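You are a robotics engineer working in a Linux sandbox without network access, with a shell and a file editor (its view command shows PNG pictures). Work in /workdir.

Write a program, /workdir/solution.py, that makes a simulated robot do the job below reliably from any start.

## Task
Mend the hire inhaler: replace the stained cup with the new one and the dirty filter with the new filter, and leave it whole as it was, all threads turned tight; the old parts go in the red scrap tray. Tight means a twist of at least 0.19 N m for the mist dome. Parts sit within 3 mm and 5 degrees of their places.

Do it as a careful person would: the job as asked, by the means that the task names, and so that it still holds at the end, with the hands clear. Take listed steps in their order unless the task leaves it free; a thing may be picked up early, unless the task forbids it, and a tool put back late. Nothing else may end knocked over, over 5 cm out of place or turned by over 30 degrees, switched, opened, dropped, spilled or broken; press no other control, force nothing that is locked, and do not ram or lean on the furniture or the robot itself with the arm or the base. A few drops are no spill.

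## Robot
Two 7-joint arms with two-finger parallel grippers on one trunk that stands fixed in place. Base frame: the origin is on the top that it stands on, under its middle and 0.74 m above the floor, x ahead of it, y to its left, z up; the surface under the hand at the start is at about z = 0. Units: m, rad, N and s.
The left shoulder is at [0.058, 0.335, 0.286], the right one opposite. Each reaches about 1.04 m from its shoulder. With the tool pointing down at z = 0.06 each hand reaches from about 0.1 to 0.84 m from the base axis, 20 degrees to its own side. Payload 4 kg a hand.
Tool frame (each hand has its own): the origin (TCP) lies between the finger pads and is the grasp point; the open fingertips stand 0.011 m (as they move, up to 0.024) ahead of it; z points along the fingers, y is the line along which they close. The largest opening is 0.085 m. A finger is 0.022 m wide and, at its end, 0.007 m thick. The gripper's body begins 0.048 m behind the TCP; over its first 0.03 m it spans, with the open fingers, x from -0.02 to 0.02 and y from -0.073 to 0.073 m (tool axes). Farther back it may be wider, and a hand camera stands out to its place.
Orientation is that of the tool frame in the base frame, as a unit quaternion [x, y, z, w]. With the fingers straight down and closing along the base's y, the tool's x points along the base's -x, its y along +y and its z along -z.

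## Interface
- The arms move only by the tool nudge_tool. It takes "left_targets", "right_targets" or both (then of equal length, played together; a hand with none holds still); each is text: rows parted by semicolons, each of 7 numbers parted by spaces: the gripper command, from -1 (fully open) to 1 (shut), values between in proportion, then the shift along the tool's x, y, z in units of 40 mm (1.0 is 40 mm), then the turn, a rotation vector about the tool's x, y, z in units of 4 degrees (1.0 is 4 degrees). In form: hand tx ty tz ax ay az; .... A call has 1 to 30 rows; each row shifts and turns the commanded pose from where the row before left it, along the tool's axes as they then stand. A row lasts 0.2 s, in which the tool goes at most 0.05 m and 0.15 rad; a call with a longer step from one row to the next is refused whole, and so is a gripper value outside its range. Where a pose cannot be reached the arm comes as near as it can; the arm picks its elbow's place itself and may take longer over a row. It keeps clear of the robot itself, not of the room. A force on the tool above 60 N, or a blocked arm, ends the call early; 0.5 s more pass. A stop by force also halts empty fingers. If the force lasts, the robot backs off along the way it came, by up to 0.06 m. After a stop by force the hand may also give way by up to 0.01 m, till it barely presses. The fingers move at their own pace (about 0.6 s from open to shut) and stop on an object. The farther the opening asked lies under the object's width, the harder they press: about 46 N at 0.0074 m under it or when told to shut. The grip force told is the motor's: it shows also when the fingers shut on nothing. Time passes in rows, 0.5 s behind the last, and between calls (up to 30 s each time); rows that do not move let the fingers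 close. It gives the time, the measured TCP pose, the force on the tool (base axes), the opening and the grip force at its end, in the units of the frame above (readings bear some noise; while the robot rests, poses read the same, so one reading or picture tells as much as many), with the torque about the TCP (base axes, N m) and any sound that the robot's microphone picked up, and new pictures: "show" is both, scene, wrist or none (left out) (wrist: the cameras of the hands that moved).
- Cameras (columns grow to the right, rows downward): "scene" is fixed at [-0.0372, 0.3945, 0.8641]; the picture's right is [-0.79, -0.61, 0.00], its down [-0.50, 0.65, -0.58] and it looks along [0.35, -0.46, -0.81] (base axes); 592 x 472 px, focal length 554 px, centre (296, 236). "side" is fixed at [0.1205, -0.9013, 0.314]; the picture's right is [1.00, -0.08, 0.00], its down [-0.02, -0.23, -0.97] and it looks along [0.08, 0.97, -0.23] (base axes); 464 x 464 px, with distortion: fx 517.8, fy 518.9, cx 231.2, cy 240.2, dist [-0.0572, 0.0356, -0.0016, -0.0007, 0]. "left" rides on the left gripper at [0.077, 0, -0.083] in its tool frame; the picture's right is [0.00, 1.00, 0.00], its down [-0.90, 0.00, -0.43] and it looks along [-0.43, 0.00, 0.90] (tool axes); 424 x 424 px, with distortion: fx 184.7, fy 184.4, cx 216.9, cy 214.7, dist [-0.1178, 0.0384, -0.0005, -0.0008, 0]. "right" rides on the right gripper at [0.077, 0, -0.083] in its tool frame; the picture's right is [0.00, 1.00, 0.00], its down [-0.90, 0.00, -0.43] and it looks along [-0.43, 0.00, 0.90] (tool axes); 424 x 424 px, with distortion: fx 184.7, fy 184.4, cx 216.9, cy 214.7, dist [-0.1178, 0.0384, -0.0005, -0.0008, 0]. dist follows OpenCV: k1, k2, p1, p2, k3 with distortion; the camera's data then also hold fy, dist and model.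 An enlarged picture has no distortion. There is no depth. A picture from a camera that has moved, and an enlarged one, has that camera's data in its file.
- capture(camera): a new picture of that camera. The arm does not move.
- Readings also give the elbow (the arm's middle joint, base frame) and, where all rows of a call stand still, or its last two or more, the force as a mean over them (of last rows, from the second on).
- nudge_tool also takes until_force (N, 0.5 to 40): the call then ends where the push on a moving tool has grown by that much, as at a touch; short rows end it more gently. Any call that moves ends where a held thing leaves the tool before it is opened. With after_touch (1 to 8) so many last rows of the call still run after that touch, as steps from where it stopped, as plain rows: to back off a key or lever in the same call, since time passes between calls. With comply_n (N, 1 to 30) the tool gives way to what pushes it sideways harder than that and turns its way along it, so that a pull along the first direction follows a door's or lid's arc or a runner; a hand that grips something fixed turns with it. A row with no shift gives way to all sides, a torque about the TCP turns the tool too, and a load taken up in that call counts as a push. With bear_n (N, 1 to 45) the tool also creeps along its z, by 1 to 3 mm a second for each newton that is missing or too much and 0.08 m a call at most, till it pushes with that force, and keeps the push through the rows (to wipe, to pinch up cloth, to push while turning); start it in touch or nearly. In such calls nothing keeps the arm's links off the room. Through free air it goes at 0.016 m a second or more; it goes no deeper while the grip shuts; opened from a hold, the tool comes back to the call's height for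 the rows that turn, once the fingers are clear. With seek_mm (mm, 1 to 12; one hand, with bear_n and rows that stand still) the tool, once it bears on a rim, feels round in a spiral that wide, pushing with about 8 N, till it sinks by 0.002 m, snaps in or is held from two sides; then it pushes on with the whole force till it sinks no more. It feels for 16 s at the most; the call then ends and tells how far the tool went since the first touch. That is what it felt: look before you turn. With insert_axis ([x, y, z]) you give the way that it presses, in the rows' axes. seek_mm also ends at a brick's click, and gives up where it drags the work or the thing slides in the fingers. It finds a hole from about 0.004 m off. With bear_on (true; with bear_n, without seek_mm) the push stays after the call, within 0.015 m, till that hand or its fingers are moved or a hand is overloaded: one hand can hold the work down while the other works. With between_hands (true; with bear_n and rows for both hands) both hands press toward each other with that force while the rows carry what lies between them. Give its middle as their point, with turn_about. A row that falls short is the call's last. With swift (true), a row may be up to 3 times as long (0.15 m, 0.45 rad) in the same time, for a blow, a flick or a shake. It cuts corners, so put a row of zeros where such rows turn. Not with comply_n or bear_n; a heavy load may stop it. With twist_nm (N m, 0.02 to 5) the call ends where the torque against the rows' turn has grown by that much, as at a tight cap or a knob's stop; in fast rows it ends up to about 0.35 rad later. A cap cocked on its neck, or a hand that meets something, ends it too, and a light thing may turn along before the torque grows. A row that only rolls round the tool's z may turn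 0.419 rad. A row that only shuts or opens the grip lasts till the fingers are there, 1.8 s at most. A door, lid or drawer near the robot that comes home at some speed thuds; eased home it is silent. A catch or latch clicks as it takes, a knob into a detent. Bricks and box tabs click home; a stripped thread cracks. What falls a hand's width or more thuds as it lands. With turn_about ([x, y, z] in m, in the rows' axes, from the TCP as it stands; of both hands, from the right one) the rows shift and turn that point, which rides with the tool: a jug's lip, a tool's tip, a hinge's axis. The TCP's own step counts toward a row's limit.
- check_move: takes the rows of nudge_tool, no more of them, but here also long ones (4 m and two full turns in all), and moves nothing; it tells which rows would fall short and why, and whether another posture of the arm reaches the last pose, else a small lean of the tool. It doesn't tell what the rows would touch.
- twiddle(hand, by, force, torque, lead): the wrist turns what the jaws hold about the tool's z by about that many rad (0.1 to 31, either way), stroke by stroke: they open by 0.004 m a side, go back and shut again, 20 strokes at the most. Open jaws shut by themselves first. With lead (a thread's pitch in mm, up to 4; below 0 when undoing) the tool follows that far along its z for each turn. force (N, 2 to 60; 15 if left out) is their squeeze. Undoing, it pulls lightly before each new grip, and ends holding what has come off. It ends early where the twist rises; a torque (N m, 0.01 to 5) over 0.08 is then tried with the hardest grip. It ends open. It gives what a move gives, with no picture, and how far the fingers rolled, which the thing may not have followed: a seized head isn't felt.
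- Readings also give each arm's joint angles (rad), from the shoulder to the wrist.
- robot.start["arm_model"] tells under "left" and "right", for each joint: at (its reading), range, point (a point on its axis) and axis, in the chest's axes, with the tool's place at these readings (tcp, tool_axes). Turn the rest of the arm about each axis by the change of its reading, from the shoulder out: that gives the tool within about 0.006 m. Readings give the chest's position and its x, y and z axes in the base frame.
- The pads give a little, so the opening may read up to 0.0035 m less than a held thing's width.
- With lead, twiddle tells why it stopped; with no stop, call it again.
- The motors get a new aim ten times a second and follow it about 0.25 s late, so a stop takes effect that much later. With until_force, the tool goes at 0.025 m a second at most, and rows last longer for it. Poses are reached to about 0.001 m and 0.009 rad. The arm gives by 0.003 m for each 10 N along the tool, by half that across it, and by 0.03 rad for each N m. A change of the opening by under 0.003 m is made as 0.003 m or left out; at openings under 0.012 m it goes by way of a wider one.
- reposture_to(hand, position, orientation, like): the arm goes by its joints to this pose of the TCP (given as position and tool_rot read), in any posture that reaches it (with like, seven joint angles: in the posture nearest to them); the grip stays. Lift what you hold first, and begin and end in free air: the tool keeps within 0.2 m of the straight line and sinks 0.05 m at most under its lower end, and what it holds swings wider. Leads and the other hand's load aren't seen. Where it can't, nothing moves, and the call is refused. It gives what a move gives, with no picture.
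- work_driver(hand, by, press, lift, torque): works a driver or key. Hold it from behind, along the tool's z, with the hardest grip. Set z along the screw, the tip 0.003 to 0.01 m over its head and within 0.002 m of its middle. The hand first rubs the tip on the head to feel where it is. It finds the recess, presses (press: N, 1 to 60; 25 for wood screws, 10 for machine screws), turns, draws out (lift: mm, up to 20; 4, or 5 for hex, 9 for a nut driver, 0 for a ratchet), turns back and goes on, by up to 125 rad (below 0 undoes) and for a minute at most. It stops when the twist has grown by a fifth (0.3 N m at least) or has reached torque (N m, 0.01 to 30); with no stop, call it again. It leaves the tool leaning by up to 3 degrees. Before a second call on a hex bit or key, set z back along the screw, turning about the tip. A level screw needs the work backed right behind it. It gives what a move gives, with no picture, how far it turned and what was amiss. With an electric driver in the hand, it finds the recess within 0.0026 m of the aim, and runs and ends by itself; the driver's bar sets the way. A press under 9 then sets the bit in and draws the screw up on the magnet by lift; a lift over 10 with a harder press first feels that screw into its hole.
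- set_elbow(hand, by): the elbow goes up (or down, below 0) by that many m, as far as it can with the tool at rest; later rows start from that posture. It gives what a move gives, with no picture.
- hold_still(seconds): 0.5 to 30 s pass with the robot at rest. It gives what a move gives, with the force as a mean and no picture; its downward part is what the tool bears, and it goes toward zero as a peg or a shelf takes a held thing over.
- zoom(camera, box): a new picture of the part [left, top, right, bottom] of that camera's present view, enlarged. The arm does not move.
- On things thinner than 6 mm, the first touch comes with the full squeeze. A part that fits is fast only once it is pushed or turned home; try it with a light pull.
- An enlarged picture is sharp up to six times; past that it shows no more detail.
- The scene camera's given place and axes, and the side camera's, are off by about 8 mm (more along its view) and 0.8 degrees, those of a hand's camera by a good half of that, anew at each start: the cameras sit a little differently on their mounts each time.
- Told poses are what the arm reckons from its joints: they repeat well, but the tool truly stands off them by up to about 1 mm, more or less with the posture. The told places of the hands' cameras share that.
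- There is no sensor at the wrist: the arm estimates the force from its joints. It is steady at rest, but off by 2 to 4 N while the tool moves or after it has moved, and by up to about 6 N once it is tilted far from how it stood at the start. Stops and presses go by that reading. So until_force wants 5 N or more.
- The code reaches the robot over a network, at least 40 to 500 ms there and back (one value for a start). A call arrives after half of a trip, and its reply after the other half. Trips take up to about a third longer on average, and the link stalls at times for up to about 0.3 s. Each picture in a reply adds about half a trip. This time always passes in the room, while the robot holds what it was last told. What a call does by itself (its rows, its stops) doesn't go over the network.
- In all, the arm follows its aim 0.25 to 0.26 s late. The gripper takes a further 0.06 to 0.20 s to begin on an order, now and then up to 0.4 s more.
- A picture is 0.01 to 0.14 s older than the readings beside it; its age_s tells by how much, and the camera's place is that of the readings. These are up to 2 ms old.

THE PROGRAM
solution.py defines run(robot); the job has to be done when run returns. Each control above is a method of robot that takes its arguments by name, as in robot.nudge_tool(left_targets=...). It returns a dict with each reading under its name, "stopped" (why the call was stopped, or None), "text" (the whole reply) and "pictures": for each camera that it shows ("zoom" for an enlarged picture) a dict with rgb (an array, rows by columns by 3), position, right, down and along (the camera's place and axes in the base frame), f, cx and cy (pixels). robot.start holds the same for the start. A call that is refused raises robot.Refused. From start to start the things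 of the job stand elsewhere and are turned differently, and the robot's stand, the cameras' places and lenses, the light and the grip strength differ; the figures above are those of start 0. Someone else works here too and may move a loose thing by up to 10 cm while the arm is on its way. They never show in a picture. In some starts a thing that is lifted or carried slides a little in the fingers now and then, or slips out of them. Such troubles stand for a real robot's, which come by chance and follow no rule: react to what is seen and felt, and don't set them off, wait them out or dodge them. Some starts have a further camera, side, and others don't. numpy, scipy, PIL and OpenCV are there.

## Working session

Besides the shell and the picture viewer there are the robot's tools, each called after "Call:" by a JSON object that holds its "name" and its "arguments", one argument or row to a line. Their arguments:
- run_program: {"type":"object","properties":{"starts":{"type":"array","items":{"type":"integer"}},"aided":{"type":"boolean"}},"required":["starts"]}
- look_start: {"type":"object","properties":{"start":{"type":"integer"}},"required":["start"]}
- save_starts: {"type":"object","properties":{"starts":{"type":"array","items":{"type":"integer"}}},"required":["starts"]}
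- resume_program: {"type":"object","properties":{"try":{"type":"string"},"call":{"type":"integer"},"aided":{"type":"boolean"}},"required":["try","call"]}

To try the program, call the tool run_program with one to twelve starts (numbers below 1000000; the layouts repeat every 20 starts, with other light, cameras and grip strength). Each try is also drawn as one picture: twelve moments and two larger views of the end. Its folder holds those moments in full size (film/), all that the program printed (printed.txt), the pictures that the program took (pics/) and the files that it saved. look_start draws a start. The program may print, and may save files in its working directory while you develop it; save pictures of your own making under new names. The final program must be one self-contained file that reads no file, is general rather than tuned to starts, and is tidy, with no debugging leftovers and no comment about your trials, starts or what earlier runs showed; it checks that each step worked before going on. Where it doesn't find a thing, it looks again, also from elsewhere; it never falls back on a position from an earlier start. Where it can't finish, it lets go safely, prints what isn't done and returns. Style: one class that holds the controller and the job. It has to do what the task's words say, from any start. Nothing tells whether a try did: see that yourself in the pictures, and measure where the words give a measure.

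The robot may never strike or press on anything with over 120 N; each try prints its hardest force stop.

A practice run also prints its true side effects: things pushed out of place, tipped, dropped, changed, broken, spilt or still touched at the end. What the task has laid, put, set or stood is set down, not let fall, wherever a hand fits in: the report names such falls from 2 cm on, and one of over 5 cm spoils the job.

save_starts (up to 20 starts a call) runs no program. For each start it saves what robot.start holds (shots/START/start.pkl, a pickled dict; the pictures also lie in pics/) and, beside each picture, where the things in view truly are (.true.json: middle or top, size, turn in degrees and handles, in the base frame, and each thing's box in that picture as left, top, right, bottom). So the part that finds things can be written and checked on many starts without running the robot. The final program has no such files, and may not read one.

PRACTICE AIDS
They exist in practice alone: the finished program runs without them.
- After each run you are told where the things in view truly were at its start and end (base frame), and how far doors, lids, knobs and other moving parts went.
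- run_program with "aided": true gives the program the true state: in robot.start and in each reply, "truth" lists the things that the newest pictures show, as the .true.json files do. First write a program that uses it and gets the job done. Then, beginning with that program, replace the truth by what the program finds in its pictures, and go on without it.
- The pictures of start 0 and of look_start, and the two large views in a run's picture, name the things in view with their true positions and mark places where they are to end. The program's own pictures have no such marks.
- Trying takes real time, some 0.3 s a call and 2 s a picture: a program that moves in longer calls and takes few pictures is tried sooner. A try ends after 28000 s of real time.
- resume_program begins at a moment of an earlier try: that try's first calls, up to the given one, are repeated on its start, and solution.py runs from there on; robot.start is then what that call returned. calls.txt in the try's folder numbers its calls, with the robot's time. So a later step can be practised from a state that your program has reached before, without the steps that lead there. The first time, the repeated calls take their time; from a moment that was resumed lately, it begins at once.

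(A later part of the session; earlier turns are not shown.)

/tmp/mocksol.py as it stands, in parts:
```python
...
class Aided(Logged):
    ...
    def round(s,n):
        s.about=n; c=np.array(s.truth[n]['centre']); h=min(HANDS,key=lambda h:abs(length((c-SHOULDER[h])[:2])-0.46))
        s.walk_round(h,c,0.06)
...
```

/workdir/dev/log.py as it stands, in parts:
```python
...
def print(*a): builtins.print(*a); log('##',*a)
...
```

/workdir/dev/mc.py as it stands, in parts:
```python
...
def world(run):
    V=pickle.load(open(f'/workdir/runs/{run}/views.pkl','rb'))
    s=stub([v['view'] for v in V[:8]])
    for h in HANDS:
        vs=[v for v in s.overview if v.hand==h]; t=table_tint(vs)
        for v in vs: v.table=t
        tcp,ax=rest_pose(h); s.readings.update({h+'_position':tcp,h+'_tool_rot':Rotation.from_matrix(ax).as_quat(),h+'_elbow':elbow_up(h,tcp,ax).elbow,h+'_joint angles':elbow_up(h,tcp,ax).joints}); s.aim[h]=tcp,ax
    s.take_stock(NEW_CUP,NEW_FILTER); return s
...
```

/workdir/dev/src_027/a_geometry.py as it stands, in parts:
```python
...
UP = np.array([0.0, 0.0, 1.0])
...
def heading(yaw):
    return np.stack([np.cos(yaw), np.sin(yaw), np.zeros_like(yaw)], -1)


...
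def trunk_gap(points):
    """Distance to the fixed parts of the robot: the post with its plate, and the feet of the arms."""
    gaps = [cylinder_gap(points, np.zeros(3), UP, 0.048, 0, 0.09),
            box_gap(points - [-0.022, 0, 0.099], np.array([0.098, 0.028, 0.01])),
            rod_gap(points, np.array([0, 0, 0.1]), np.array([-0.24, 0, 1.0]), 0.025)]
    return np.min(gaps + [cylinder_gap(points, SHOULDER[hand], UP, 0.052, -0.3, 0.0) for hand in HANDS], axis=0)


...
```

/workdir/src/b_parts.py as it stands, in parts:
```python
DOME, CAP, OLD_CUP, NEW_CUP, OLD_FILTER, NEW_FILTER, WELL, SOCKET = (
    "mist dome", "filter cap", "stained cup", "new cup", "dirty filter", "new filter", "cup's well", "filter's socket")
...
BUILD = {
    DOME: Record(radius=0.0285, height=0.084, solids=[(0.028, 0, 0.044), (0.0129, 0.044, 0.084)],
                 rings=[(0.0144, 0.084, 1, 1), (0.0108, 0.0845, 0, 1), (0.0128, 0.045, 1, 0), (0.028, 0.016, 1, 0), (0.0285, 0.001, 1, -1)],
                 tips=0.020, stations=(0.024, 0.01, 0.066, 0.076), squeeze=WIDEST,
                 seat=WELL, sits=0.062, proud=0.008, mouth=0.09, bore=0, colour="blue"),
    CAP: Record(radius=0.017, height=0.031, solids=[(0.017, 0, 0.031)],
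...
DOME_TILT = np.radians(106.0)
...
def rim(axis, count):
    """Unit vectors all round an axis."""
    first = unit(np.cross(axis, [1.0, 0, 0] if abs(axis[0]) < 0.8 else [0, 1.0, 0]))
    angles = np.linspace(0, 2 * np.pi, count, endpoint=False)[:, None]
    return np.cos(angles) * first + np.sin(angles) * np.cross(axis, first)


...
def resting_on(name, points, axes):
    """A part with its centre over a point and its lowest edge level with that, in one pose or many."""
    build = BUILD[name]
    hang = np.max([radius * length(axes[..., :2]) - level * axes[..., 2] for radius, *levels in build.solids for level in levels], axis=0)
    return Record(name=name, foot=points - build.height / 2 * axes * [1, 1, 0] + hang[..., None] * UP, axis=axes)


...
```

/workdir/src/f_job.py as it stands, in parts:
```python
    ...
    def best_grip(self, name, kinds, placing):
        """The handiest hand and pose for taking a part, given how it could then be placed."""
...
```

```bash
cd /workdir && sed -n 1340,1620p solution.py
```

```text
    def yaw(self, hand):
        bearing = bearing_of(hand, self.tcp(hand))
        return bearing + wrap(yaw_and_lean(self.axes(hand))[0] - bearing)

    def roll(self, hand, by, step, climb=0.0, **options):
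        """Rolls the hand about its own axis, anticlockwise as seen from above."""
        tcp, axes = self.aim[hand]
        count = int(abs(by) / step) + 1
        shares = np.arange(1, count + 1)[:, None] / count
        turned = axes @ Rotation.from_rotvec(-by * shares * UP).as_matrix()
        return self.follow(hand, tcp - climb * shares * axes[:, 2], turned, **options)

    def screw(self, hand, by, step, **options):
        """Turns the dome, taking a new grip where the wrist runs out. Tells whether it went the whole way."""
        first, last = self.free_rolls(hand, self.tcp(hand))[::int(np.sign(by))]
        if abs(last - first) < 0.5:
            raise RuntimeError("the hand has no room to turn the dome")
        while abs(by) > 0.02:
            if (last - self.yaw(hand)) * np.sign(by) < min(abs(by), 0.3):
                self.regrip(hand, first)
            stroke = np.sign(by) * min(abs(by), abs(last - self.yaw(hand)))
            if not self.roll(hand, stroke, step, stroke * THREAD_LEAD, **options):
                return False
            by -= stroke
        return True

    def regrip(self, hand, yaw):
        """Lets the dome go, rolls back with the palm well clear of the mouthpiece, and takes it again."""
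        load, self.held[hand] = self.held[hand], None
        self.relax(hand)
        self.set_jaws(hand, roomy(girth(DOME)))
        self.rise(hand, 0.009)
        self.roll(hand, yaw - self.yaw(hand), 0.35)
        tcp = self.seat_of(DOME) + DOME_GRIP + 0.003 * UP
        for above in (0.007, 0.004):
            self.move(hand, tcp + above * UP, tool_axes(yaw, 0.0))
        self.lower(hand, tcp[2])
        self.set_jaws(hand, 0.0)
        self.held[hand] = load

    def relax(self, hand):
        """Takes off the push that is left after bearing down."""
        push = self.force(hand)[2]
        if push > 5:
            self.move(hand, self.aim[hand][0] + push * GIVE * UP, step=0.002)
            self.reckon(hand)

    def dome_grip(self):
        tcp, best = self.parts[DOME].foot + DOME_GRIP, Record(cost=np.inf)
        for hand in HANDS:
            first, last = self.free_rolls(hand, tcp)
            room = elbow_up(hand, tcp, tool_axes((first + last) / 2, 0.0)).room
            cost = 5.3 - (last - first) + 3 * max(0.3 - room, 0) + 0.4 * self.resting(hand)
            if last - first > 0.5 and cost < best.cost:
                best = Record(cost=cost, hand=hand, axes=tool_axes(first, 0.0), offset=DOME_GRIP, width=girth(DOME))
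        return best

    def take_dome_off(self):
        self.find(DOME)
        if DOME not in self.seated:
            return self.clear_away(DOME)
        grip = self.aim_at(DOME, self.dome_grip)
        hand = grip.hand
        self.grasp(DOME, grip)
        self.stay(hand, 4, bear_n=12)
        self.screw(hand, 0.5, 0.05, bear_n=12)
        self.relax(hand)
        for stroke in (THREAD_ANGLE + 0.6, 1.5, 3.0):
            self.screw(hand, stroke, 0.25)
            if self.comes_off(hand, 7):
                self.lift(hand)
                return self.park(hand)
        raise RuntimeError("the mist dome doesn't come off its thread")

    def put_dome_on(self):
        hand = self.take_for_seat(DOME)
        idle = self.twist(hand)
        if DOME not in self.seated:
            self.lift(hand)
            self.insert(hand)
            self.stay(hand, 4, bear_n=8)
            self.screw(hand, 1.0 - THREAD_ANGLE, 0.2, bear_n=10, twist_nm=0.7)
        self.screw(hand, -THREAD_ANGLE, 0.04, bear_n=12, twist_nm=0.6)
        for _ in range(5):
            self.roll(hand, -0.02, 0.011, bear_n=12)
            twist = self.twist(hand)
            if twist > idle + 3 * TIGHT:
                break
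        self.relax(hand)
        self.release(hand)
        twist -= max(idle, self.twist(hand))
        print(f"The mist dome took a twist of {twist:.2f} N m.")
        if twist < 2 * TIGHT:
            raise RuntimeError("the mist dome isn't tight")
        self.check_seated(hand, DOME)

    # ---- The filter cap's push fit ----

    def pulling_poses(self):
        """Poses that lean apart: the hand on the cap's side grips the cap, the other presses the inhaler down."""
        cap, outward = self.parts[CAP], heading(np.float64(self.inhaler.yaw))
        hand = "left" if outward[1] > 0 else "right"
        kind, = usual_grips(cap)
        tcps, axes = kind.tcps, kind.axes
        costs = self.awkwardness(hand, tcps, axes, roomy(kind.width), (CAP, "seats", "inhaler"))
        press_axes = tool_axes(*pairs(YAWS, np.radians(np.arange(-35.0, 36.0, 5.0))))
        press_axes = press_axes[press_axes[:, :, 2] @ outward > 0.25]
        press_tcps = self.pressing_place(press_axes)
        press_costs = self.awkwardness(OTHER[hand], press_tcps, press_axes, 0.0, ("inhaler",))
        balls, press_balls = hand_balls(kind.width), hand_balls(0.0)
        pressing = carried(press_balls, press_tcps, press_axes)
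        best = Record(cost=np.inf)
        for index in np.flatnonzero((costs < np.inf) & (axes[:, :, 2] @ outward < -0.05)):
            pulling = tcps[index] + balls[:, :3] @ axes[index].T
            apart = (length(pressing[:, :, None] - pulling) - press_balls[:, 3:] - balls[:, 3]).min((1, 2))
            both = np.where(apart > 0.006, costs[index] + press_costs + 200 * np.maximum(0.014 - apart, 0), np.inf)
            if both.min() < best.cost:
                best = Record(cost=both.min(), hand=hand, axes=axes[index], offset=tcps[index] - cap.foot, width=kind.width,
                              press_axes=press_axes[both.argmin()])
        return best

    def pressing_place(self, axes):
        return to_base(self.inhaler, HOLD_AT) + 0.005 * UP - tip_reach(0.0) * axes[..., 2]

    def take_cap_off(self):
        self.find(CAP)
        if CAP not in self.seated:
            return self.clear_away(CAP)
        grip = self.aim_at(CAP, self.pulling_poses)
        hand, helper = grip.hand, OTHER[grip.hand]
        self.grasp(CAP, grip)
        press = self.pressing_place(grip.press_axes)
        aside = press + 0.06 * UP - 0.06 * heading(np.float64(self.inhaler.yaw))
        self.set_jaws(helper, 0.0)
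        self.travel(helper, aside, grip.press_axes)
        try:
            if not self.move(helper, press + 0.025 * UP, grip.press_axes) or abs(self.lower(helper, press[2] - 0.008) - 0.008) > 0.006:
                raise RuntimeError("the second hand doesn't get to the inhaler's top")
            self.stay(helper, 6, bear_n=35, bear_on=True, insert_axis=(-UP @ self.axes(helper)).tolist())
            if not self.comes_off(hand, 50):
                raise RuntimeError("the filter cap doesn't come off")
            self.lift(hand)
        finally:
            self.rise(helper, 0.035, 0.01)
            self.reckon(helper)
            self.move(helper, aside, grip.press_axes)
            self.withdraw(helper)
        self.park(hand)

    def put_cap_on(self):
        hand = self.take_for_seat(CAP)
        if CAP not in self.seated:
            self.lift(hand)
            self.insert(hand)
        self.release(hand)
        axes = tool_axes(self.yaw(hand), 0.0)
        top = self.seat_of(CAP) + (BUILD[CAP].height + tip_reach(0.0)) * UP
        self.set_jaws(hand, 0.0)
        self.move(hand, top + 0.01 * UP, axes)
        self.lower(hand, top[2] - 0.003)
        for force in (30, 45):
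            self.stay(hand, 8, bear_n=force)
            if self.sounds[-1:] == ["snap"]:
                break
        self.relax(hand)
        self.rise(hand, 0.02)
        self.check_seated(hand, CAP)
        if self.sounds[-1:] != ["snap"]:
            raise RuntimeError("the filter cap hasn't snapped home")

    # ---- The job ----

    def clear_away(self, name):
        """Moves a part that has fallen on the inhaler or into the tray out of the way."""
        if self.level(middle(self.parts[name])) > 0:
            self.stand_free(name)

    def in_tray(self, part):
        return self.level(middle(part)) == TRAY_FLOOR and load_balls(part)[:, 2].min() < 2 * TRAY_HALF[2] - 0.006

    def scrap(self, name):
        def placing(hand, load):
            return self.best_placing(hand, load, self.tray_spots(hand, name), erect=False)

        def choose():
            return self.best_grip(name, usual_grips if name in self.seated else other_grips, placing)

        if self.in_tray(self.find(name)) and (name not in self.fallen or choose().cost == np.inf):
            return
        grip = self.aim_at(name, choose)
        hand = grip.hand
        self.grasp(name, grip)
        self.lift(hand)
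        self.measure_tray(hand, tool_axes(bearing_of(hand, self.tray.at), 0.0))
        self.set_down(hand, placing(hand, self.held[hand]))
        if not self.examine(hand, name, self.aim[hand][1]) or not self.in_tray(self.parts[name]):
            raise RuntimeError(f"the {name} is not where it was set down")

    def check_scrap(self, name):
        """Makes sure that an old part still lies in the tray."""
        if name in self.parts:
            hand = self.handiest(self.tray.at)
            self.measure_tray(hand, tool_axes(bearing_of(hand, self.tray.at), 0.0))
            self.examine(hand, name, self.aim[hand][1])
        self.scrap(name)

    def install(self, name):
        self.find(name)
        if name not in self.seated - self.fallen:
            hand = self.take_for_seat(name)
            self.lift(hand)
            self.insert(hand)
            self.release(hand)
            self.check_seated(hand, name)

    def check_seated(self, hand, name):
        expected = self.parts[name]
        part = self.examine(hand, name, self.aim[hand][1])
        if not part or length(part.foot - self.seat_of(name)) > 0.003:
            self.lose(expected)
            raise RuntimeError(f"the {name} isn't seen in its place")

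    def let_go(self):
        """Leaves a part that is in its seat there, stands any other on the table, and frees the hands."""
        for hand in HANDS:
            load = self.held[hand]
            if load and load.name in self.seated:
                self.relax(hand)
                self.release(hand)
                continue
            if self.touching[hand] and not load:
                self.set_jaws(hand, min(self.opening(hand) + 0.008, WIDEST))
            if self.tcp(hand)[2] < 0.13:
                self.rise(hand, 0.04, 0.01)
            if load:
                self.park(hand)

    def unload(self):
        """Sets what a hand still holds down right below it."""
        for hand in HANDS:
            if self.held[hand]:
                self.lower(hand, 0.0, 6)
                self.release(hand)

    def attempt(self, step, times, remedies=()):
        for _ in range(times):
            try:
                step()
                return True
            except RuntimeError as trouble:
                print(f"Trouble: {trouble}.")
                any(self.attempt(remedy, 3) for remedy in remedies)
        return False

    def mend(self):
        steps = [("finding the inhaler, the tray and the new parts", self.survey),
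                 ("taking the mist dome off", self.take_dome_off),
                 ("putting the stained cup in the tray", lambda: self.scrap(OLD_CUP)),
                 ("taking the filter cap off", self.take_cap_off),
                 ("fitting the new cup", lambda: self.install(NEW_CUP)),
                 ("screwing the mist dome on", self.put_dome_on),
                 ("putting the dirty filter in the tray", lambda: self.scrap(OLD_FILTER)),
                 ("fitting the new filter", lambda: self.install(NEW_FILTER)),
                 ("pressing the filter cap on", self.put_cap_on),
                 ("a last look at the dirty filter", lambda: self.check_scrap(OLD_FILTER)),
                 ("a last look at the stained cup", lambda: self.check_scrap(OLD_CUP))]
        while steps and self.attempt(steps[0][1], 8, (self.let_go, self.unload)):
            steps.pop(0)
        for hand in HANDS:
            self.attempt(lambda: self.withdraw(hand), 2)
        print("Not done: " + "; ".join(words for words, _ in steps) + "." if steps else "The inhaler is mended.")


def run(robot):
    InhalerMender(robot).mend()
```

```bash
cd /workdir && cat dev/build.sh dev/drop.py dev/log.py dev/real.py; ls dev runs | head -150; grep -n '^## ' runs/028_start115/log.txt | sed -n 1,200p | tail -80
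```

```text
#!/bin/bash
cd /workdir; cat src/*.py dev/log.py dev/real.py "$@" > solution.py; python3 dev/lint.py; python3 -c "import ast;ast.parse(open('solution.py').read())"


class Real(Logged):
    """Drops parts on purpose, to practise the recovery."""
    def __init__(s,robot):
        super().__init__(robot)
        s.rng=np.random.default_rng(int(abs(robot.start['left_position'][0])*1e4)+int(robot.start['pictures']['left']['rgb'].sum())%1000)
        s.todo=list(s.rng.choice(DROPS,NDROP,replace=False)); print('DROPS',[str(x) for x in s.todo])
    def follow(s,hand,tcps,axes,**o):
        load=s.held[hand]
        if load and load.name in s.todo and traceback.extract_stack()[-2].name=='travel' and len(tcps)>2:
            s.todo.remove(load.name); k=int(s.rng.integers(1,len(tcps)-1))
            super().follow(hand,tcps[:k],axes[:k]); was=s.asked[hand]; s.held[hand]=None
            s.asked[hand]=min(WIDEST,2*BUILD[load.name].radius+0.01)
            super().follow(hand,[tcps[k]]*2,[axes[k]]*2); log('## DROP',load.name,s.tcp(hand))
            s.asked[hand]=was; s.held[hand]=load
            return super().follow(hand,[tcps[k]]*3,[axes[k]]*3)
        return super().follow(hand,tcps,axes,**o)
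    def find(s,name):
        lost=name not in s.parts
        try: return super().find(name)
        finally:
            if lost:
                t=s.truth.get(name); p=s.parts.get(name)
                log('## FOUND',name,p and ((p.foot+(0.028 if name==DOME else BUILD[name].height/2)*p.axis).round(3),p.axis.round(2)),'true',t and (t['centre'],t['tilt']))
DROPS=[DOME,CAP,OLD_CUP,NEW_CUP,OLD_FILTER,NEW_FILTER]; NDROP=4


np.set_printoptions(precision=4,suppress=True,linewidth=200)
import time,pickle,copy,traceback,builtins
LOG=open('log.txt','w')
def log(*a): builtins.print(*a,file=LOG,flush=True)
def print(*a): builtins.print(*a); log('##',*a)
class Logged(InhalerMender):
    def __init__(s,robot):
        super().__init__(robot); s.truth={}; s.take(robot.start); s.t0=time.time(); s.n=0; s.views=[]; s.fresh=[]
    def take(s,r):
        if r.get('pictures'):
            s.fresh=[t['name'] for t in r.get('truth') or []]
            for t in r.get('truth') or []:
                if t['name']!='leaflet' or np.hypot(*t['centre'][:2])<0.78: s.truth[t['name']]=t
    def call(s,control,**a):
        s.n+=1
        assert s.n<1300,'too long'
        r=super().call(control,**a); s.take(r)
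        h=a.get('hand') or ('left' if 'left_targets' in a else 'right' if 'right_targets' in a else None)
        extra=[l for l in r['text'].split('\n') if not l.startswith(('t:','left_','right_','chest')) and 'joints allow' not in l]
        who='/'.join(f.name for f in traceback.extract_stack()[:-1] if f.name in dir(InhalerMender) and f.name not in('mend','attempt','follow','move','call','stay'))
        if control=='check_move':
            if 'fall short' in r['text']: log(s.n,'   check',who,extra)
        elif h:
            y,l=np.degrees(yaw_and_lean(s.axes(h)))
            o={k:v for k,v in a.items() if not k.endswith('targets') and k not in('hand','position','orientation','like','insert_axis')}
            log(f"{s.n} {who} t={r['t']:.0f} {h[0]} p={s.tcp(h)} y={y:.1f} l={l:.1f} F={r[h+'_ft_force']} T={r[h+'_torque']} o={s.opening(h)} gf={r[h+'_gripper_force']} q={np.round(r[h+'_joint angles'],1).tolist()} {o or ''} {extra or ''}")
        return r
    def picture(s,hand,points=None,margin=0.0):
        v=super().picture(hand,points,margin)
        who='/'.join(f.name for f in traceback.extract_stack()[:-1] if f.name in dir(s) and f.name not in('mend','attempt'))
        v.index=len(s.views); v.load=s.held[hand]
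        s.views.append(copy.deepcopy(dict(view=v,who=who,n=s.n,points=points,truth={k:s.truth[k] for k in s.truth},fresh=s.fresh,parts=s.parts,seated=s.seated,inhaler=s.inhaler,tray=s.tray,about=getattr(s,'about',None))))
        log(s.n,'   picture',len(s.views)-1,who)
        return v
    def finish(s):
        pickle.dump(s.views,open('views.pkl','wb')); print('REAL',round(time.time()-s.t0),'CPU',round(time.process_time()))


_fit,_locate,_share,_mount=fit,locate,colour_share,mount_error
ME=[]
def fit(views,guess,*a,**k):
    f=_fit(views,guess,*a,**k); s=ME[0]; who=traceback.extract_stack()[-2].name
    if who in('calibrate','<listcomp>'): return f
    who=traceback.extract_stack()[-3].name+'/'+who; n=f.name; t=s.truth.get(n); err=None
    if t and n in s.fresh: err=((f.foot+(0.028 if n==DOME else BUILD[n].height/2)*f.axis-t['centre'])@views[0].tool*1e3).round(1).tolist(),t['tilt']
    if n in(WELL,SOCKET) and 'hire inhaler' in s.fresh:
        t=s.truth['hire inhaler']; err=((f.foot-to_base(Record(at=np.array([*t['centre'][:2],0.]),yaw=np.radians(t['yaw'])),BUILD[n].at))@views[0].tool*1e3).round(1).tolist()
    log('   FIT',who,n,'m=%.2f'%f.match,'moved',((f.foot-guess.foot)@views[0].tool*1e3).round(1).tolist() if np.ndim(guess.foot)==1 else f.foot,'tilt',round(np.degrees(np.arccos(np.clip(f.axis[2],-1,1)))),'err',err)
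    return f
def locate(views,p):
    f=_locate(views,p); log('   LOCATE',f.at,round(np.degrees(f.yaw)),round(f.match,2)); return f
def colour_share(v,p):
    c=_share(v,p); log('   SHARE',round(c,2)); return c
def mount_error(a,b):
    e,xy,m=_mount(a,b); log('   CAL',(e*1e3).round(1).tolist(),xy.ravel(),(np.percentile(m,[50,75,100])*1e3).round(2)); return e,xy,m
class Real(Logged):
    pass
def run(robot):
    s=Real(robot); ME.append(s)
    try: s.mend()
    except Exception: print(traceback.format_exc()[-200:]); log(traceback.format_exc())
    s.finish()
dev:
base.py
build.sh
drop.py
ed.py
exp.py
exp2.py
exp_job.py
exp_lib.py
final.sh
lint.py
log.py
mc.py
mc2.py
mock.py
mock.sh
mont.py
plan_test.py
pr.sh
real.py
rect.py
short.sh
solution_027.py
src_024
src_027
t.py
t1.py
t_cal.py
t_ends.py
t_ends2.py
t_ends_collect.py
t_find.py
t_fit.py
t_loc.py
t_map.py
t_moved.py
t_opt.py
t_rad.py
t_share.py
t_sight.py
t_sock.py
t_sq.py
t_way.py
t_x.py
truth.py
views.py

runs:
002_start3
003_start7
004_start7
005_start7
006_start7
007_start7
008_start0
009_start0
010_start1
010_start16
010_start7
011_start7
012_start1
012_start16
012_start7
013_start7
014_start7
015_start7
016_start7
017_start7
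018_start7
019_start7
020_start21
020_start23
021_start29
021_start41
021_start43
021_start50
022_start60
022_start62
022_start63
022_start64
022_start65
022_start66
022_start68
022_start71
022_start72
022_start73
022_start75
022_start78
023_start80
023_start83
024_start100
024_start101
024_start102
024_start103
024_start104
024_start105
024_start106
024_start107
024_start108
024_start109
024_start110
024_start111
025_start100
025_start101
025_start102
025_start104
025_start105
025_start106
025_start107
025_start108
025_start109
025_start111
026_start100
026_start101
026_start103
026_start104
026_start105
026_start106
026_start108
026_start109
026_start110
026_start111
027_start120
027_start121
027_start122
027_start123
027_start124
027_start125
027_start126
027_start127
027_start128
027_start129
027_start130
027_start131
028_start100
028_start101
028_start103
028_start104
028_start105
028_start108
028_start112
028_start113
028_start114
028_start115
028_start116
028_start117
1:## DROPS ['filter cap', 'mist dome', 'stained cup', 'new filter']
99:## DROP mist dome [0.3462 0.0929 0.1663]
101:## Trouble: the mist dome slipped out of the fingers.
134:## FOUND mist dome (array([ 0.083, -0.028,  0.031]), array([-0.78, -0.57, -0.27])) true ([0.082, -0.029, 0.029], 106)
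150:## DROP stained cup [0.3739 0.0536 0.1571]
152:## Trouble: the stained cup slipped out of the fingers.
186:## FOUND stained cup (array([0.376, 0.056, 0.069]), array([0., 0., 1.])) true ([0.376, 0.055, 0.071], 0)
244:## DROP filter cap [ 0.2301 -0.0276  0.1505]
246:## Trouble: the filter cap slipped out of the fingers.
278:## FOUND filter cap (array([ 0.219, -0.074,  0.017]), array([ 0.98,  0.2 , -0.02])) true ([0.219, -0.074, 0.017], 90)
316:## Trouble: neither hand could get at the mist dome.
352:## FOUND mist dome (array([ 0.083, -0.033,  0.031]), array([-0.79, -0.55, -0.28])) true ([0.081, -0.034, 0.029], 106)
359:## Trouble: neither hand could get at the mist dome.
395:## FOUND mist dome (array([ 0.079, -0.034,  0.031]), array([-0.8 , -0.54, -0.27])) true ([0.078, -0.035, 0.029], 106)
396:## Trouble: neither hand could get at the mist dome.
430:## FOUND mist dome (array([ 0.079, -0.034,  0.031]), array([-0.8 , -0.53, -0.28])) true ([0.078, -0.035, 0.029], 106)
431:## Trouble: neither hand could get at the mist dome.
465:## FOUND mist dome (array([ 0.079, -0.034,  0.031]), array([-0.8 , -0.54, -0.27])) true ([0.078, -0.035, 0.029], 106)
466:## Trouble: neither hand could get at the mist dome.
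500:## FOUND mist dome (array([ 0.079, -0.034,  0.031]), array([-0.8 , -0.54, -0.27])) true ([0.078, -0.035, 0.029], 106)
501:## Trouble: neither hand could get at the mist dome.
535:## FOUND mist dome (array([ 0.079, -0.034,  0.031]), array([-0.8 , -0.54, -0.27])) true ([0.078, -0.035, 0.029], 106)
536:## Trouble: neither hand could get at the mist dome.
570:## FOUND mist dome (array([ 0.079, -0.034,  0.031]), array([-0.8 , -0.54, -0.28])) true ([0.078, -0.035, 0.029], 106)
571:## Trouble: neither hand could get at the mist dome.
573:## Not done: screwing the mist dome on; putting the dirty filter in the tray; fitting the new filter; pressing the filter cap on; a last look at the dirty filter; a last look at the stained cup.
574:## REAL 1626 CPU 288
```

```bash
cd /workdir && sed -n 304,316p runs/028_start115/log.txt | cut -c1-330; sed -n 350,360p runs/028_start115/log.txt | cut -c1-330; grep -n '^## ' runs/026_start110/log.txt | head -40; ls runs/028_start115 runs/028_start115/film; cat dev/mc.py | head -80
```

```text
327 install/release/set_jaws t=557 l p=[0.3865 0.1081 0.1014] y=-30.0 l=4.9 F=[0.6, -0.4, -0.3] T=[0.15, -0.1, 0.01] o=0.0487 gf=0.0 q=[0.4, 0.6, -0.3, 1.9, 0.2, 0.8, -0.2]  
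328 install/release/rise t=558 l p=[0.3864 0.1081 0.1317] y=-30.0 l=4.9 F=[1.0, 0.7, -1.6] T=[0.03, 0.1, -0.2] o=0.0487 gf=0.1 q=[0.4, 0.5, -0.3, 1.8, 0.2, 0.9, -0.2]  
330 install/check_seated/examine/peer/travel t=560 l p=[0.3152 0.1499 0.1445] y=-30.0 l=4.8 F=[1.0, -1.5, -0.3] T=[0.3, 0.17, -0.17] o=0.0487 gf=0.1 q=[0.4, 0.3, -0.3, 2.1, 0.1, 0.8, -0.2]  
331    picture 74 install/check_seated/examine/peer
   FIT examine/recognise new cup m=1.86 moved [-0.3, -0.5, 0.0] tilt 0 err ([0.6, -0.3, -0.0], 0)
   FIT recognise/end_for_end new cup m=1.71 moved [0.8, 0.2, -0.1] tilt 180 err ([1.3, -0.1, -0.1], 0)
333 put_dome_on/take_for_seat/stand_free/aim_at/coax/travel t=564 l p=[ 0.1058 -0.0118  0.1256] y=36.1 l=30.2 F=[1.4, -0.6, 1.0] T=[0.19, 0.08, -0.3] o=0.0195 gf=0.1 q=[0.6, 0.4, -0.4, 2.3, -0.7, 0.6, -1.0]  
334 put_dome_on/take_for_seat/stand_free/aim_at/coax t=565 l p=[ 0.1063 -0.0111  0.1139] y=36.7 l=30.2 F=[1.6, -0.7, -1.5] T=[0.04, 0.46, -0.33] o=0.0195 gf=0.1 q=[0.6, 0.5, -0.4, 2.3, -0.7, 0.5, -1.0]  
335 put_dome_on/take_for_seat/stand_free/aim_at/coax/lower t=568 l p=[ 0.1057 -0.0111  0.0832] y=36.7 l=30.2 F=[0.3, 0.9, -0.1] T=[-0.14, 0.08, -0.19] o=0.0195 gf=0.1 q=[0.6, 0.6, -0.5, 2.3, -0.8, 0.4, -0.9] {'until_force': 6} ["stopped in row 9 (left hand): the force on the tool changed by as much as was asked; the commanded po
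336 put_dome_on/take_for_seat/stand_free/aim_at/coax t=569 l p=[ 0.1062 -0.011   0.0828] y=36.7 l=30.2 F=[1.0, 1.4, 2.4] T=[-0.12, 0.11, -0.21] o=0.0195 gf=0.5 q=[0.6, 0.6, -0.5, 2.3, -0.8, 0.4, -0.9]  
337 put_dome_on/take_for_seat/stand_free/aim_at/coax t=572 l p=[ 0.14   -0.0178  0.0816] y=36.7 l=30.2 F=[0.4, 0.4, -1.1] T=[0.01, 0.3, -0.14] o=0.0195 gf=0.1 q=[0.6, 0.6, -0.4, 2.2, -0.7, 0.5, -0.9] {'until_force': 8} 
338 put_dome_on/take_for_seat/stand_free/aim_at/coax/rise t=574 l p=[ 0.1406 -0.0177  0.1123] y=36.7 l=30.1 F=[1.4, 0.8, -1.2] T=[0.0, 0.24, -0.11] o=0.0195 gf=0.0 q=[0.6, 0.5, -0.4, 2.2, -0.7, 0.6, -1.0]  
## Trouble: neither hand could get at the mist dome.
   SHARE 0.96
   FIT find/end_for_end mist dome m=0.41 moved [-3.1, 8.3, 5.3] tilt 66 err ([22.7, 7.0, -1.5], 106)
## FOUND mist dome (array([ 0.083, -0.033,  0.031]), array([-0.79, -0.55, -0.28])) true ([0.081, -0.034, 0.029], 106)
382 put_dome_on/take_for_seat/stand_free/aim_at/coax/travel t=662 l p=[ 0.1057 -0.0168  0.1238] y=34.8 l=30.1 F=[0.1, -0.6, 0.4] T=[0.16, -0.15, -0.08] o=0.0205 gf=0.0 q=[0.8, 0.4, -0.2, 2.3, -0.8, 0.6, -0.9]  
383 put_dome_on/take_for_seat/stand_free/aim_at/coax t=663 l p=[ 0.1063 -0.0176  0.1139] y=34.8 l=30.0 F=[-0.4, -0.6, 0.6] T=[0.31, -0.21, -0.1] o=0.0205 gf=0.0 q=[0.8, 0.5, -0.2, 2.3, -0.9, 0.6, -0.9]  
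384 put_dome_on/take_for_seat/stand_free/aim_at/coax/lower t=666 l p=[ 0.1061 -0.0176  0.083 ] y=34.8 l=30.0 F=[0.6, 0.7, -0.5] T=[-0.04, -0.02, 0.04] o=0.0205 gf=0.1 q=[0.8, 0.5, -0.2, 2.3, -1.0, 0.5, -0.7] {'until_force': 6} ["stopped in row 9 (left hand): the force on the tool changed by as much as was asked; the commanded po
385 put_dome_on/take_for_seat/stand_free/aim_at/coax t=667 l p=[ 0.1065 -0.0175  0.0827] y=34.8 l=30.0 F=[1.3, 1.2, 1.5] T=[-0.07, 0.01, 0.01] o=0.0205 gf=0.1 q=[0.8, 0.5, -0.2, 2.3, -1.0, 0.5, -0.7]  
386 put_dome_on/take_for_seat/stand_free/aim_at/coax t=670 l p=[ 0.1407 -0.0241  0.0817] y=34.8 l=30.0 F=[-1.4, -0.8, -0.9] T=[0.07, -0.27, -0.23] o=0.0205 gf=0.0 q=[0.8, 0.6, -0.2, 2.2, -0.9, 0.6, -0.7] {'until_force': 8} 
387 put_dome_on/take_for_seat/stand_free/aim_at/coax/rise t=672 l p=[ 0.1402 -0.0244  0.1115] y=34.7 l=30.0 F=[0.5, -1.1, -2.1] T=[-0.03, 0.15, -0.39] o=0.0205 gf=0.1 q=[0.8, 0.5, -0.1, 2.2, -0.8, 0.7, -0.8]  
## Trouble: neither hand could get at the mist dome.
388 let_go/rise t=673 l p=[ 0.1403 -0.0238  0.1515] y=34.8 l=30.0 F=[0.3, 0.5, -1.0] T=[-0.01, 0.04, -0.01] o=0.0205 gf=0.0 q=[0.8, 0.4, -0.1, 2.1, -0.7, 0.8, -1.0]  
1:## DROPS ['new cup', 'mist dome', 'dirty filter', 'new filter']
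97:## DROP mist dome [ 0.1143 -0.0669  0.1154]
99:## Trouble: the mist dome slipped out of the fingers.
162:## FOUND mist dome (array([0.217, 0.014, 0.084]), array([-0.24,  0.03,  0.97])) true ([0.088, 0.01, 0.029], 106)
174:## Trouble: the mist dome is not where it was.
200:## FOUND mist dome None true ([0.088, 0.01, 0.029], 106)
201:## Trouble: the left hand finds no clear way.
230:## FOUND mist dome (array([0.088, 0.009, 0.031]), array([-0.32,  0.91, -0.25])) true ([0.088, 0.01, 0.029], 106)
303:## DROP new cup [0.1022 0.0887 0.1528]
305:## Trouble: the new cup slipped out of the fingers.
338:## FOUND new cup (array([0.032, 0.188, 0.019]), array([-0., -0., -1.])) true ([0.032, 0.189, 0.019], 180)
408:## Trouble: neither hand could get at the mist dome.
450:## FOUND mist dome (array([0.088, 0.01 , 0.031]), array([-0.32,  0.91, -0.25])) true ([0.088, 0.01, 0.029], 106)
451:## Trouble: neither hand could get at the mist dome.
491:## FOUND mist dome (array([0.088, 0.009, 0.031]), array([-0.33,  0.91, -0.25])) true ([0.088, 0.01, 0.029], 106)
492:## Trouble: neither hand could get at the mist dome.
534:## FOUND mist dome (array([0.088, 0.01 , 0.031]), array([-0.32,  0.91, -0.26])) true ([0.088, 0.01, 0.029], 106)
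535:## Trouble: neither hand could get at the mist dome.
575:## FOUND mist dome (array([0.088, 0.009, 0.031]), array([-0.32,  0.91, -0.25])) true ([0.088, 0.01, 0.029], 106)
576:## Trouble: neither hand could get at the mist dome.
604:## FOUND mist dome None true ([0.088, 0.01, 0.029], 106)
605:## Trouble: the left hand finds no clear way.
642:## FOUND mist dome (array([0.088, 0.009, 0.031]), array([-0.33,  0.91, -0.25])) true ([0.088, 0.01, 0.029], 106)
643:## Trouble: neither hand could get at the mist dome.
676:## FOUND mist dome (array([0.088, 0.01 , 0.031]), array([-0.33,  0.91, -0.26])) true ([0.088, 0.01, 0.029], 106)
677:## Trouble: neither hand could get at the mist dome.
679:## Not done: screwing the mist dome on; putting the dirty filter in the tray; fitting the new filter; pressing the filter cap on; a last look at the dirty filter; a last look at the stained cup.
680:## REAL 1888 CPU 337
runs/028_start115:
calls.txt
film
film.png
log.txt
pics
printed.txt
solution.py
views.pkl

runs/028_start115/film:
00_0s.png
01_44s.png
02_89s.png
03_133s.png
04_210s.png
05_301s.png
06_379s.png
07_518s.png
08_724s.png
09_902s.png
10_1072s.png
11_1192s.png
from views import *
import copy,time,collections
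def world(run):
    V=pickle.load(open(f'/workdir/runs/{run}/views.pkl','rb'))
    s=stub([v['view'] for v in V[:8]])
    for h in HANDS:
        vs=[v for v in s.overview if v.hand==h]; t=table_tint(vs)
        for v in vs: v.table=t
        tcp,ax=rest_pose(h); s.readings.update({h+'_position':tcp,h+'_tool_rot':Rotation.from_matrix(ax).as_quat(),h+'_elbow':elbow_up(h,tcp,ax).elbow,h+'_joint angles':elbow_up(h,tcp,ax).joints}); s.aim[h]=tcp,ax
    s.take_stock(NEW_CUP,NEW_FILTER); return s
def fall(s,name,rng):
    while True:
        p=s.inhaler.at+np.append(rng.normal([-0.06,0],[0.08,0.14]),0); a=rng.uniform(-np.pi,np.pi)
        tilt=DOME_TILT if name==DOME else np.pi/2
        ax=np.cos(tilt)*UP+np.sin(tilt)*heading(np.float64(a)); d=np.cross(UP,heading(np.float64(a)))
        def at(p):
            q=resting_on(name,s.beneath(p),ax); return q,s.gap('left',load_balls(q)[:,:3],(name,'table','other arm','clutter')).min()
        if s.level(p)==BODY_TOP or at(p)[1]<0: continue
        for _ in range(int(rng.exponential(0.05)/0.001)):
            if at(p+0.001*d)[1]<0: break
            p=p+0.001*d
        return at(p)
if __name__=='__main__':
    rng=np.random.default_rng(int(sys.argv[1])); T=collections.Counter(); bad=[]
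    for run in sys.argv[2:]:
        s=world(run); base=copy.deepcopy(s.parts)
        for name in (DOME,CAP,NEW_CUP,NEW_FILTER):
            for k in range(5):
                s.parts=copy.deepcopy(base); s.seated-={name}; s.parts[name],g=fall(s,name,rng); t=time.time()
                grip=s.best_grip(name,other_grips,lambda h,l:Record(cost=0))
                T[name,grip.cost<np.inf]+=1
                if grip.cost==np.inf:
                    p=s.parts[name]; m=middle(p); bad.append((run,p))
                    print(run,name,m.round(3),'inh',to_local(s.inhaler,m)[:2].round(3),'ax',round(np.degrees(wrap(np.arctan2(p.axis[1],p.axis[0])-s.inhaler.yaw))),'trunk %.3f leaf %.3f'%(trunk_gap(m),leaflet_gap(to_local(s.leaflet,m))),'parts %.3f'%min(part_gap(m,q) for n,q in s.parts.items() if n!=name),'tray',s.level(m))
    print(T); pickle.dump(bad,open(f'/tmp/bad{sys.argv[1]}.pkl','wb'))
```

```bash
cd /workdir && cat dev/views.py dev/ed.py; grep -n 'CAL' runs/028_start115/log.txt runs/026_start110/log.txt; grep -n 'calibrate/travel' runs/028_start115/log.txt | head -2 | cut -c1-100;  sed -n 400,409p runs/026_start110/log.txt | cut -c1-200; sed -n 328,335p runs/028_start115/calls.txt | cut -c1-150
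```

```text
import sys,pickle,glob,numpy as np,cv2
def load(run):
    V=pickle.load(open(glob.glob(f'/workdir/runs/{run}/views.pkl')[0],'rb'))
    T={h:table_tint([v['view'] for v in V if 'overlook' in v['who'] and v['view'].hand==h][:4]) for h in HANDS}
    for v in V: v['view'].table=T[v['view'].hand]
    return V
def mont(ims,cols,size,out,labels=None):
    rows=(len(ims)+cols-1)//cols; M=np.zeros((rows*size,cols*size,3),np.uint8)
    for i,im in enumerate(ims):
        if im.ndim==2: im=np.dstack([im]*3)
        t=cv2.resize(np.ascontiguousarray(im.astype(np.uint8)),(size,size),interpolation=cv2.INTER_AREA)
        if labels: cv2.putText(t,str(labels[i]),(3,12),0,0.4,(0,0,0),2); cv2.putText(t,str(labels[i]),(3,12),0,0.4,(255,255,0),1)
        M[i//cols*size:(i//cols+1)*size,i%cols*size:(i%cols+1)*size]=t
    cv2.imwrite(out,M[...,::-1])
import os
def lib():
    src=''.join(open(f).read() for f in sorted(glob.glob('/workdir/src/*.py')))
    open(f'/tmp/lib_{os.getpid()}.py','w').write(src); sys.path.insert(0,'/tmp')
    m=__import__(f'lib_{os.getpid()}'); np.set_printoptions(precision=2,suppress=True,linewidth=200)
    return {k:v for k,v in vars(m).items() if not k.startswith('__')}
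globals().update(lib())
RUNS=[os.path.basename(os.path.dirname(f)) for f in sorted(glob.glob('/workdir/runs/02[0-2]_*/views.pkl'))]
def true_part(v,n):
    t=v['truth'][n]; return Record(name=n,foot=np.array([*t['centre'][:2],t['foot_top_z'][0]]),axis=UP)
def draw(view,parts,im=None,col=(255,0,255)):
    im=view.rgb.copy() if im is None else im
    for p in parts:
        m,s=outline(BUILD[p.name],p.foot[None],p.axis[None],view.position)
        for q in project(view,m[0][length(s[0])>0]): cv2.circle(im,tuple((q*8).round().astype(int).tolist()),10,col,-1,cv2.LINE_AA,3)
    return im
def cal(run):
    V=load(run); C=pickle.load(open('/tmp/cal.pkl','rb')).get(run)
    for v in V:
        if C: remount(v['view'],C[v['view'].hand])
    return V
def inhaler(v):
    t=v['truth']['hire inhaler']; return Record(at=np.array([*t['centre'][:2],0.]),yaw=np.radians(t['yaw']))
def frame(v,n):
    t=v['truth'][n]; f=Record(at=np.array([*t['centre'][:2],0.]),yaw=np.radians(t['yaw']))
    if n=='leaflet': f.at=to_base(f,np.array([0,-0.0965,0]))
    return f
def stub(views):
    start=pickle.load(open('/workdir/shots/0/start.pkl','rb'))
    s=InhalerMender(Record(start=start)); s.overview=views; return s
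def sub(p,a,b,c=1):
    s=open(p).read(); assert a in s,(p,a); open(p,'w').write(s.replace(a,b) if c==0 else s.replace(a,b,c))
def block(p,a,b,new):
    s=open(p).read(); i=s.index(a); j=s.index(b,i) if b else len(s); open(p,'w').write(s[:i]+new+s[j:])
A,P,VI,W,C,D,E,F=['/workdir/src/'+n for n in('a_geometry.py','b_parts.py','b_vision.py','b_wide.py','c_motion.py','d_looking.py','e_finding.py','f_job.py')]
runs/028_start115/log.txt:46:   CAL [-2.8, -1.9, -8.1, 0.8, -6.0, 5.7] [0.3837 0.0033 0.3858 0.1081] [0.18 0.34 0.41]
runs/028_start115/log.txt:66:   CAL [1.6, -5.1, -11.9, -12.8, -7.3, 3.2] [0.3836 0.0033 0.3853 0.1083] [0.17 0.27 0.37]
runs/026_start110/log.txt:46:   CAL [0.7, 1.9, -5.8, 7.1, -8.2, -0.6] [ 0.2949 -0.0595  0.221   0.015 ] [0.22 0.33 0.47]
runs/026_start110/log.txt:66:   CAL [1.5, -1.4, -4.9, -6.0, -1.6, 1.9] [ 0.2949 -0.059   0.2209  0.0156] [0.22 0.32 0.51]
28:34 survey/calibrate/travel t=65 r p=[0.382  0.0026 0.26  ] y=-19.0 l=0.1 F=[0.3, -1.7, -1.9] T=[0
30:37 survey/calibrate/travel t=68 r p=[0.3821 0.0525 0.1902] y=-82.1 l=-0.0 F=[1.8, -0.1, -0.2] T=[
   FIT insert/measure_load new cup m=1.58 moved [0.0, -0.0, -0.4] tilt 0 err ([-0.3, 0.2, -0.3], 0)
456 install/insert/lower t=994 r p=[0.2211 0.0152 0.0992] y=60.0 l=-0.1 F=[-2.0, -0.7, 6.3] T=[-0.02, -0.45, 0.07] o=0.0356 gf=21.6 q=[0.5, 0.7, -1.0, 2.0, 0.8, 0.9, -0.9] {'until_force': 9} 
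457 install/insert/lower/ease t=995 r p=[0.2211 0.0151 0.0992] y=60.0 l=-0.1 F=[-1.4, 0.3, 1.6] T=[0.05, -0.41, 0.07] o=0.0356 gf=21.1 q=[0.4, 0.7, -1.0, 2.0, 0.8, 0.9, -0.9]  
458 install/release/set_jaws t=997 r p=[0.2211 0.0151 0.0992] y=60.0 l=-0.1 F=[-1.4, 0.3, 1.0] T=[0.04, -0.4, 0.08] o=0.0496 gf=0.2 q=[0.4, 0.7, -1.0, 2.0, 0.8, 0.9, -0.9]  
459 install/release/rise t=998 r p=[0.2212 0.015  0.1317] y=60.0 l=-0.2 F=[-2.5, 0.6, -1.4] T=[-0.04, -0.54, -0.04] o=0.0496 gf=0.1 q=[0.4, 0.7, -1.1, 2.0, 0.8, 1.0, -0.8]  
461 install/check_seated/examine/peer/travel t=1001 r p=[ 0.1826 -0.052   0.1373] y=60.0 l=-0.2 F=[-2.1, 0.3, -0.1] T=[0.07, -0.46, 0.07] o=0.0496 gf=0.0 q=[0.3, 0.6, -1.2, 2.2, 0.7, 0.9, -0.9]  
462    picture 101 install/check_seated/examine/peer
   FIT examine/recognise new cup m=1.80 moved [0.1, -0.3, 0.0] tilt 0 err ([0.1, -0.2, 0.0], 0)
## Trouble: neither hand could get at the mist dome.
464 put_dome_on/take_for_seat/find/find/look_over/overlook/travel t=1007 r p=[ 0.4125 -0.4259  0.3141] y=-7.3 l=-11.4 F=[-0.8, 1.8, 0.1] T=[-0.2, -0.29, -0.1] o=0.0496 gf=0.1 q=[-1.5, 0.4, -1.7, 1.8, 
328 558.1 s nudge_tool
329 558.2 s check_move
330 560.1 s nudge_tool
331 560.2 s zoom
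332 561.2 s check_move
333 564.4 s nudge_tool
334 565.2 s nudge_tool
335 567.9 s nudge_tool
```

```bash
cd /workdir/dev && cat > t_post.py <<'EOF'
from mc import *
s=world('026_start110'); base=copy.deepcopy(s.parts); s.clutter=None
name=sys.argv[1]; s.seated-={name}
for az in np.radians([0,15,30,50,75]):
    row=[]
    for a in np.radians(np.arange(0,360,45.)):
        tilt=DOME_TILT if name==DOME else np.pi/2
        ax=np.cos(tilt)*UP+np.sin(tilt)*heading(np.float64(a+az))
        for r in np.arange(0.05,0.2,0.001):
            q=resting_on(name,r*heading(np.float64(az)),ax)
            lv=np.linspace(0,1,6)
            pts=np.vstack([q.foot+(lo+(hi-lo)*l)*q.axis+rad*rim(q.axis,24) for rad,lo,hi in BUILD[name].solids for l in lv])
            if trunk_gap(pts).min()>0.001: break
        s.parts={k:v for k,v in base.items() if k in s.seated}; s.parts[name]=q
        g=s.best_grip(name,other_grips,lambda h,l:Record(cost=0)); t='G'
        if g.cost==np.inf:
            g=s.best_grip(name,straddles,lambda h,l:Record(cost=0)); t='s' if g.cost<np.inf else '-'
        row.append('%s %.3f'%(t,r))
    print(round(np.degrees(az)),row,flush=True)
EOF
export OMP_NUM_THREADS=1; (python3 t_post.py "mist dome"; python3 t_post.py "new filter") > /tmp/p1 2>&1 & (python3 t_post.py "new cup"; python3 t_post.py "filter cap") > /tmp/p2 2>&1; wait; cat /tmp/p1 /tmp/p2
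```

```text
0 ['G 0.098', '- 0.097', '- 0.077', 's 0.083', 'G 0.093', 's 0.083', '- 0.077', '- 0.097']
15 ['s 0.098', 'G 0.097', '- 0.077', 's 0.083', 'G 0.093', 'G 0.083', 's 0.077', 'G 0.097']
30 ['G 0.097', 'G 0.097', '- 0.077', 's 0.083', 'G 0.093', 'G 0.083', 's 0.077', 'G 0.097']
50 ['G 0.098', 'G 0.097', '- 0.077', 's 0.083', 'G 0.093', 'G 0.083', 's 0.077', 'G 0.097']
75 ['G 0.098', 'G 0.097', '- 0.077', 'G 0.083', 'G 0.093', 'G 0.083', 's 0.077', 'G 0.097']
0 ['- 0.063', '- 0.065', '- 0.058', '- 0.065', '- 0.063', '- 0.065', '- 0.058', '- 0.065']
15 ['G 0.063', 'G 0.065', '- 0.058', '- 0.065', 'G 0.063', 'G 0.065', '- 0.058', '- 0.065']
30 ['G 0.063', 'G 0.065', '- 0.058', '- 0.065', 'G 0.063', 'G 0.065', '- 0.058', '- 0.065']
50 ['G 0.063', 'G 0.065', 'G 0.058', '- 0.065', 'G 0.063', 'G 0.065', 'G 0.058', '- 0.065']
75 ['G 0.063', 'G 0.065', 'G 0.058', 'G 0.065', 'G 0.063', 'G 0.065', 'G 0.058', 'G 0.065']
0 ['- 0.068', '- 0.075', '- 0.067', '- 0.075', '- 0.068', '- 0.075', '- 0.067', '- 0.075']
15 ['- 0.068', 'G 0.075', '- 0.067', '- 0.075', '- 0.068', 'G 0.075', '- 0.067', '- 0.075']
30 ['- 0.068', 'G 0.075', '- 0.067', 'G 0.075', '- 0.068', 'G 0.075', '- 0.067', 'G 0.075']
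50 ['G 0.068', 'G 0.075', 'G 0.067', '- 0.075', 'G 0.068', 'G 0.075', 'G 0.067', '- 0.075']
75 ['G 0.068', 'G 0.075', 'G 0.067', 'G 0.075', 'G 0.068', 'G 0.075', 'G 0.067', 'G 0.075']
0 ['- 0.065', '- 0.072', '- 0.066', '- 0.072', '- 0.065', '- 0.072', '- 0.066', '- 0.072']
15 ['- 0.065', 'G 0.072', '- 0.066', '- 0.072', '- 0.065', 'G 0.072', '- 0.066', '- 0.072']
30 ['- 0.065', 'G 0.072', '- 0.066', '- 0.072', '- 0.065', 'G 0.072', '- 0.066', '- 0.072']
50 ['G 0.065', 'G 0.072', 'G 0.066', '- 0.072', 'G 0.065', 'G 0.072', 'G 0.066', '- 0.072']
75 ['G 0.065', 'G 0.072', 'G 0.066', 'G 0.072', 'G 0.065', 'G 0.072', 'G 0.066', 'G 0.072']
```

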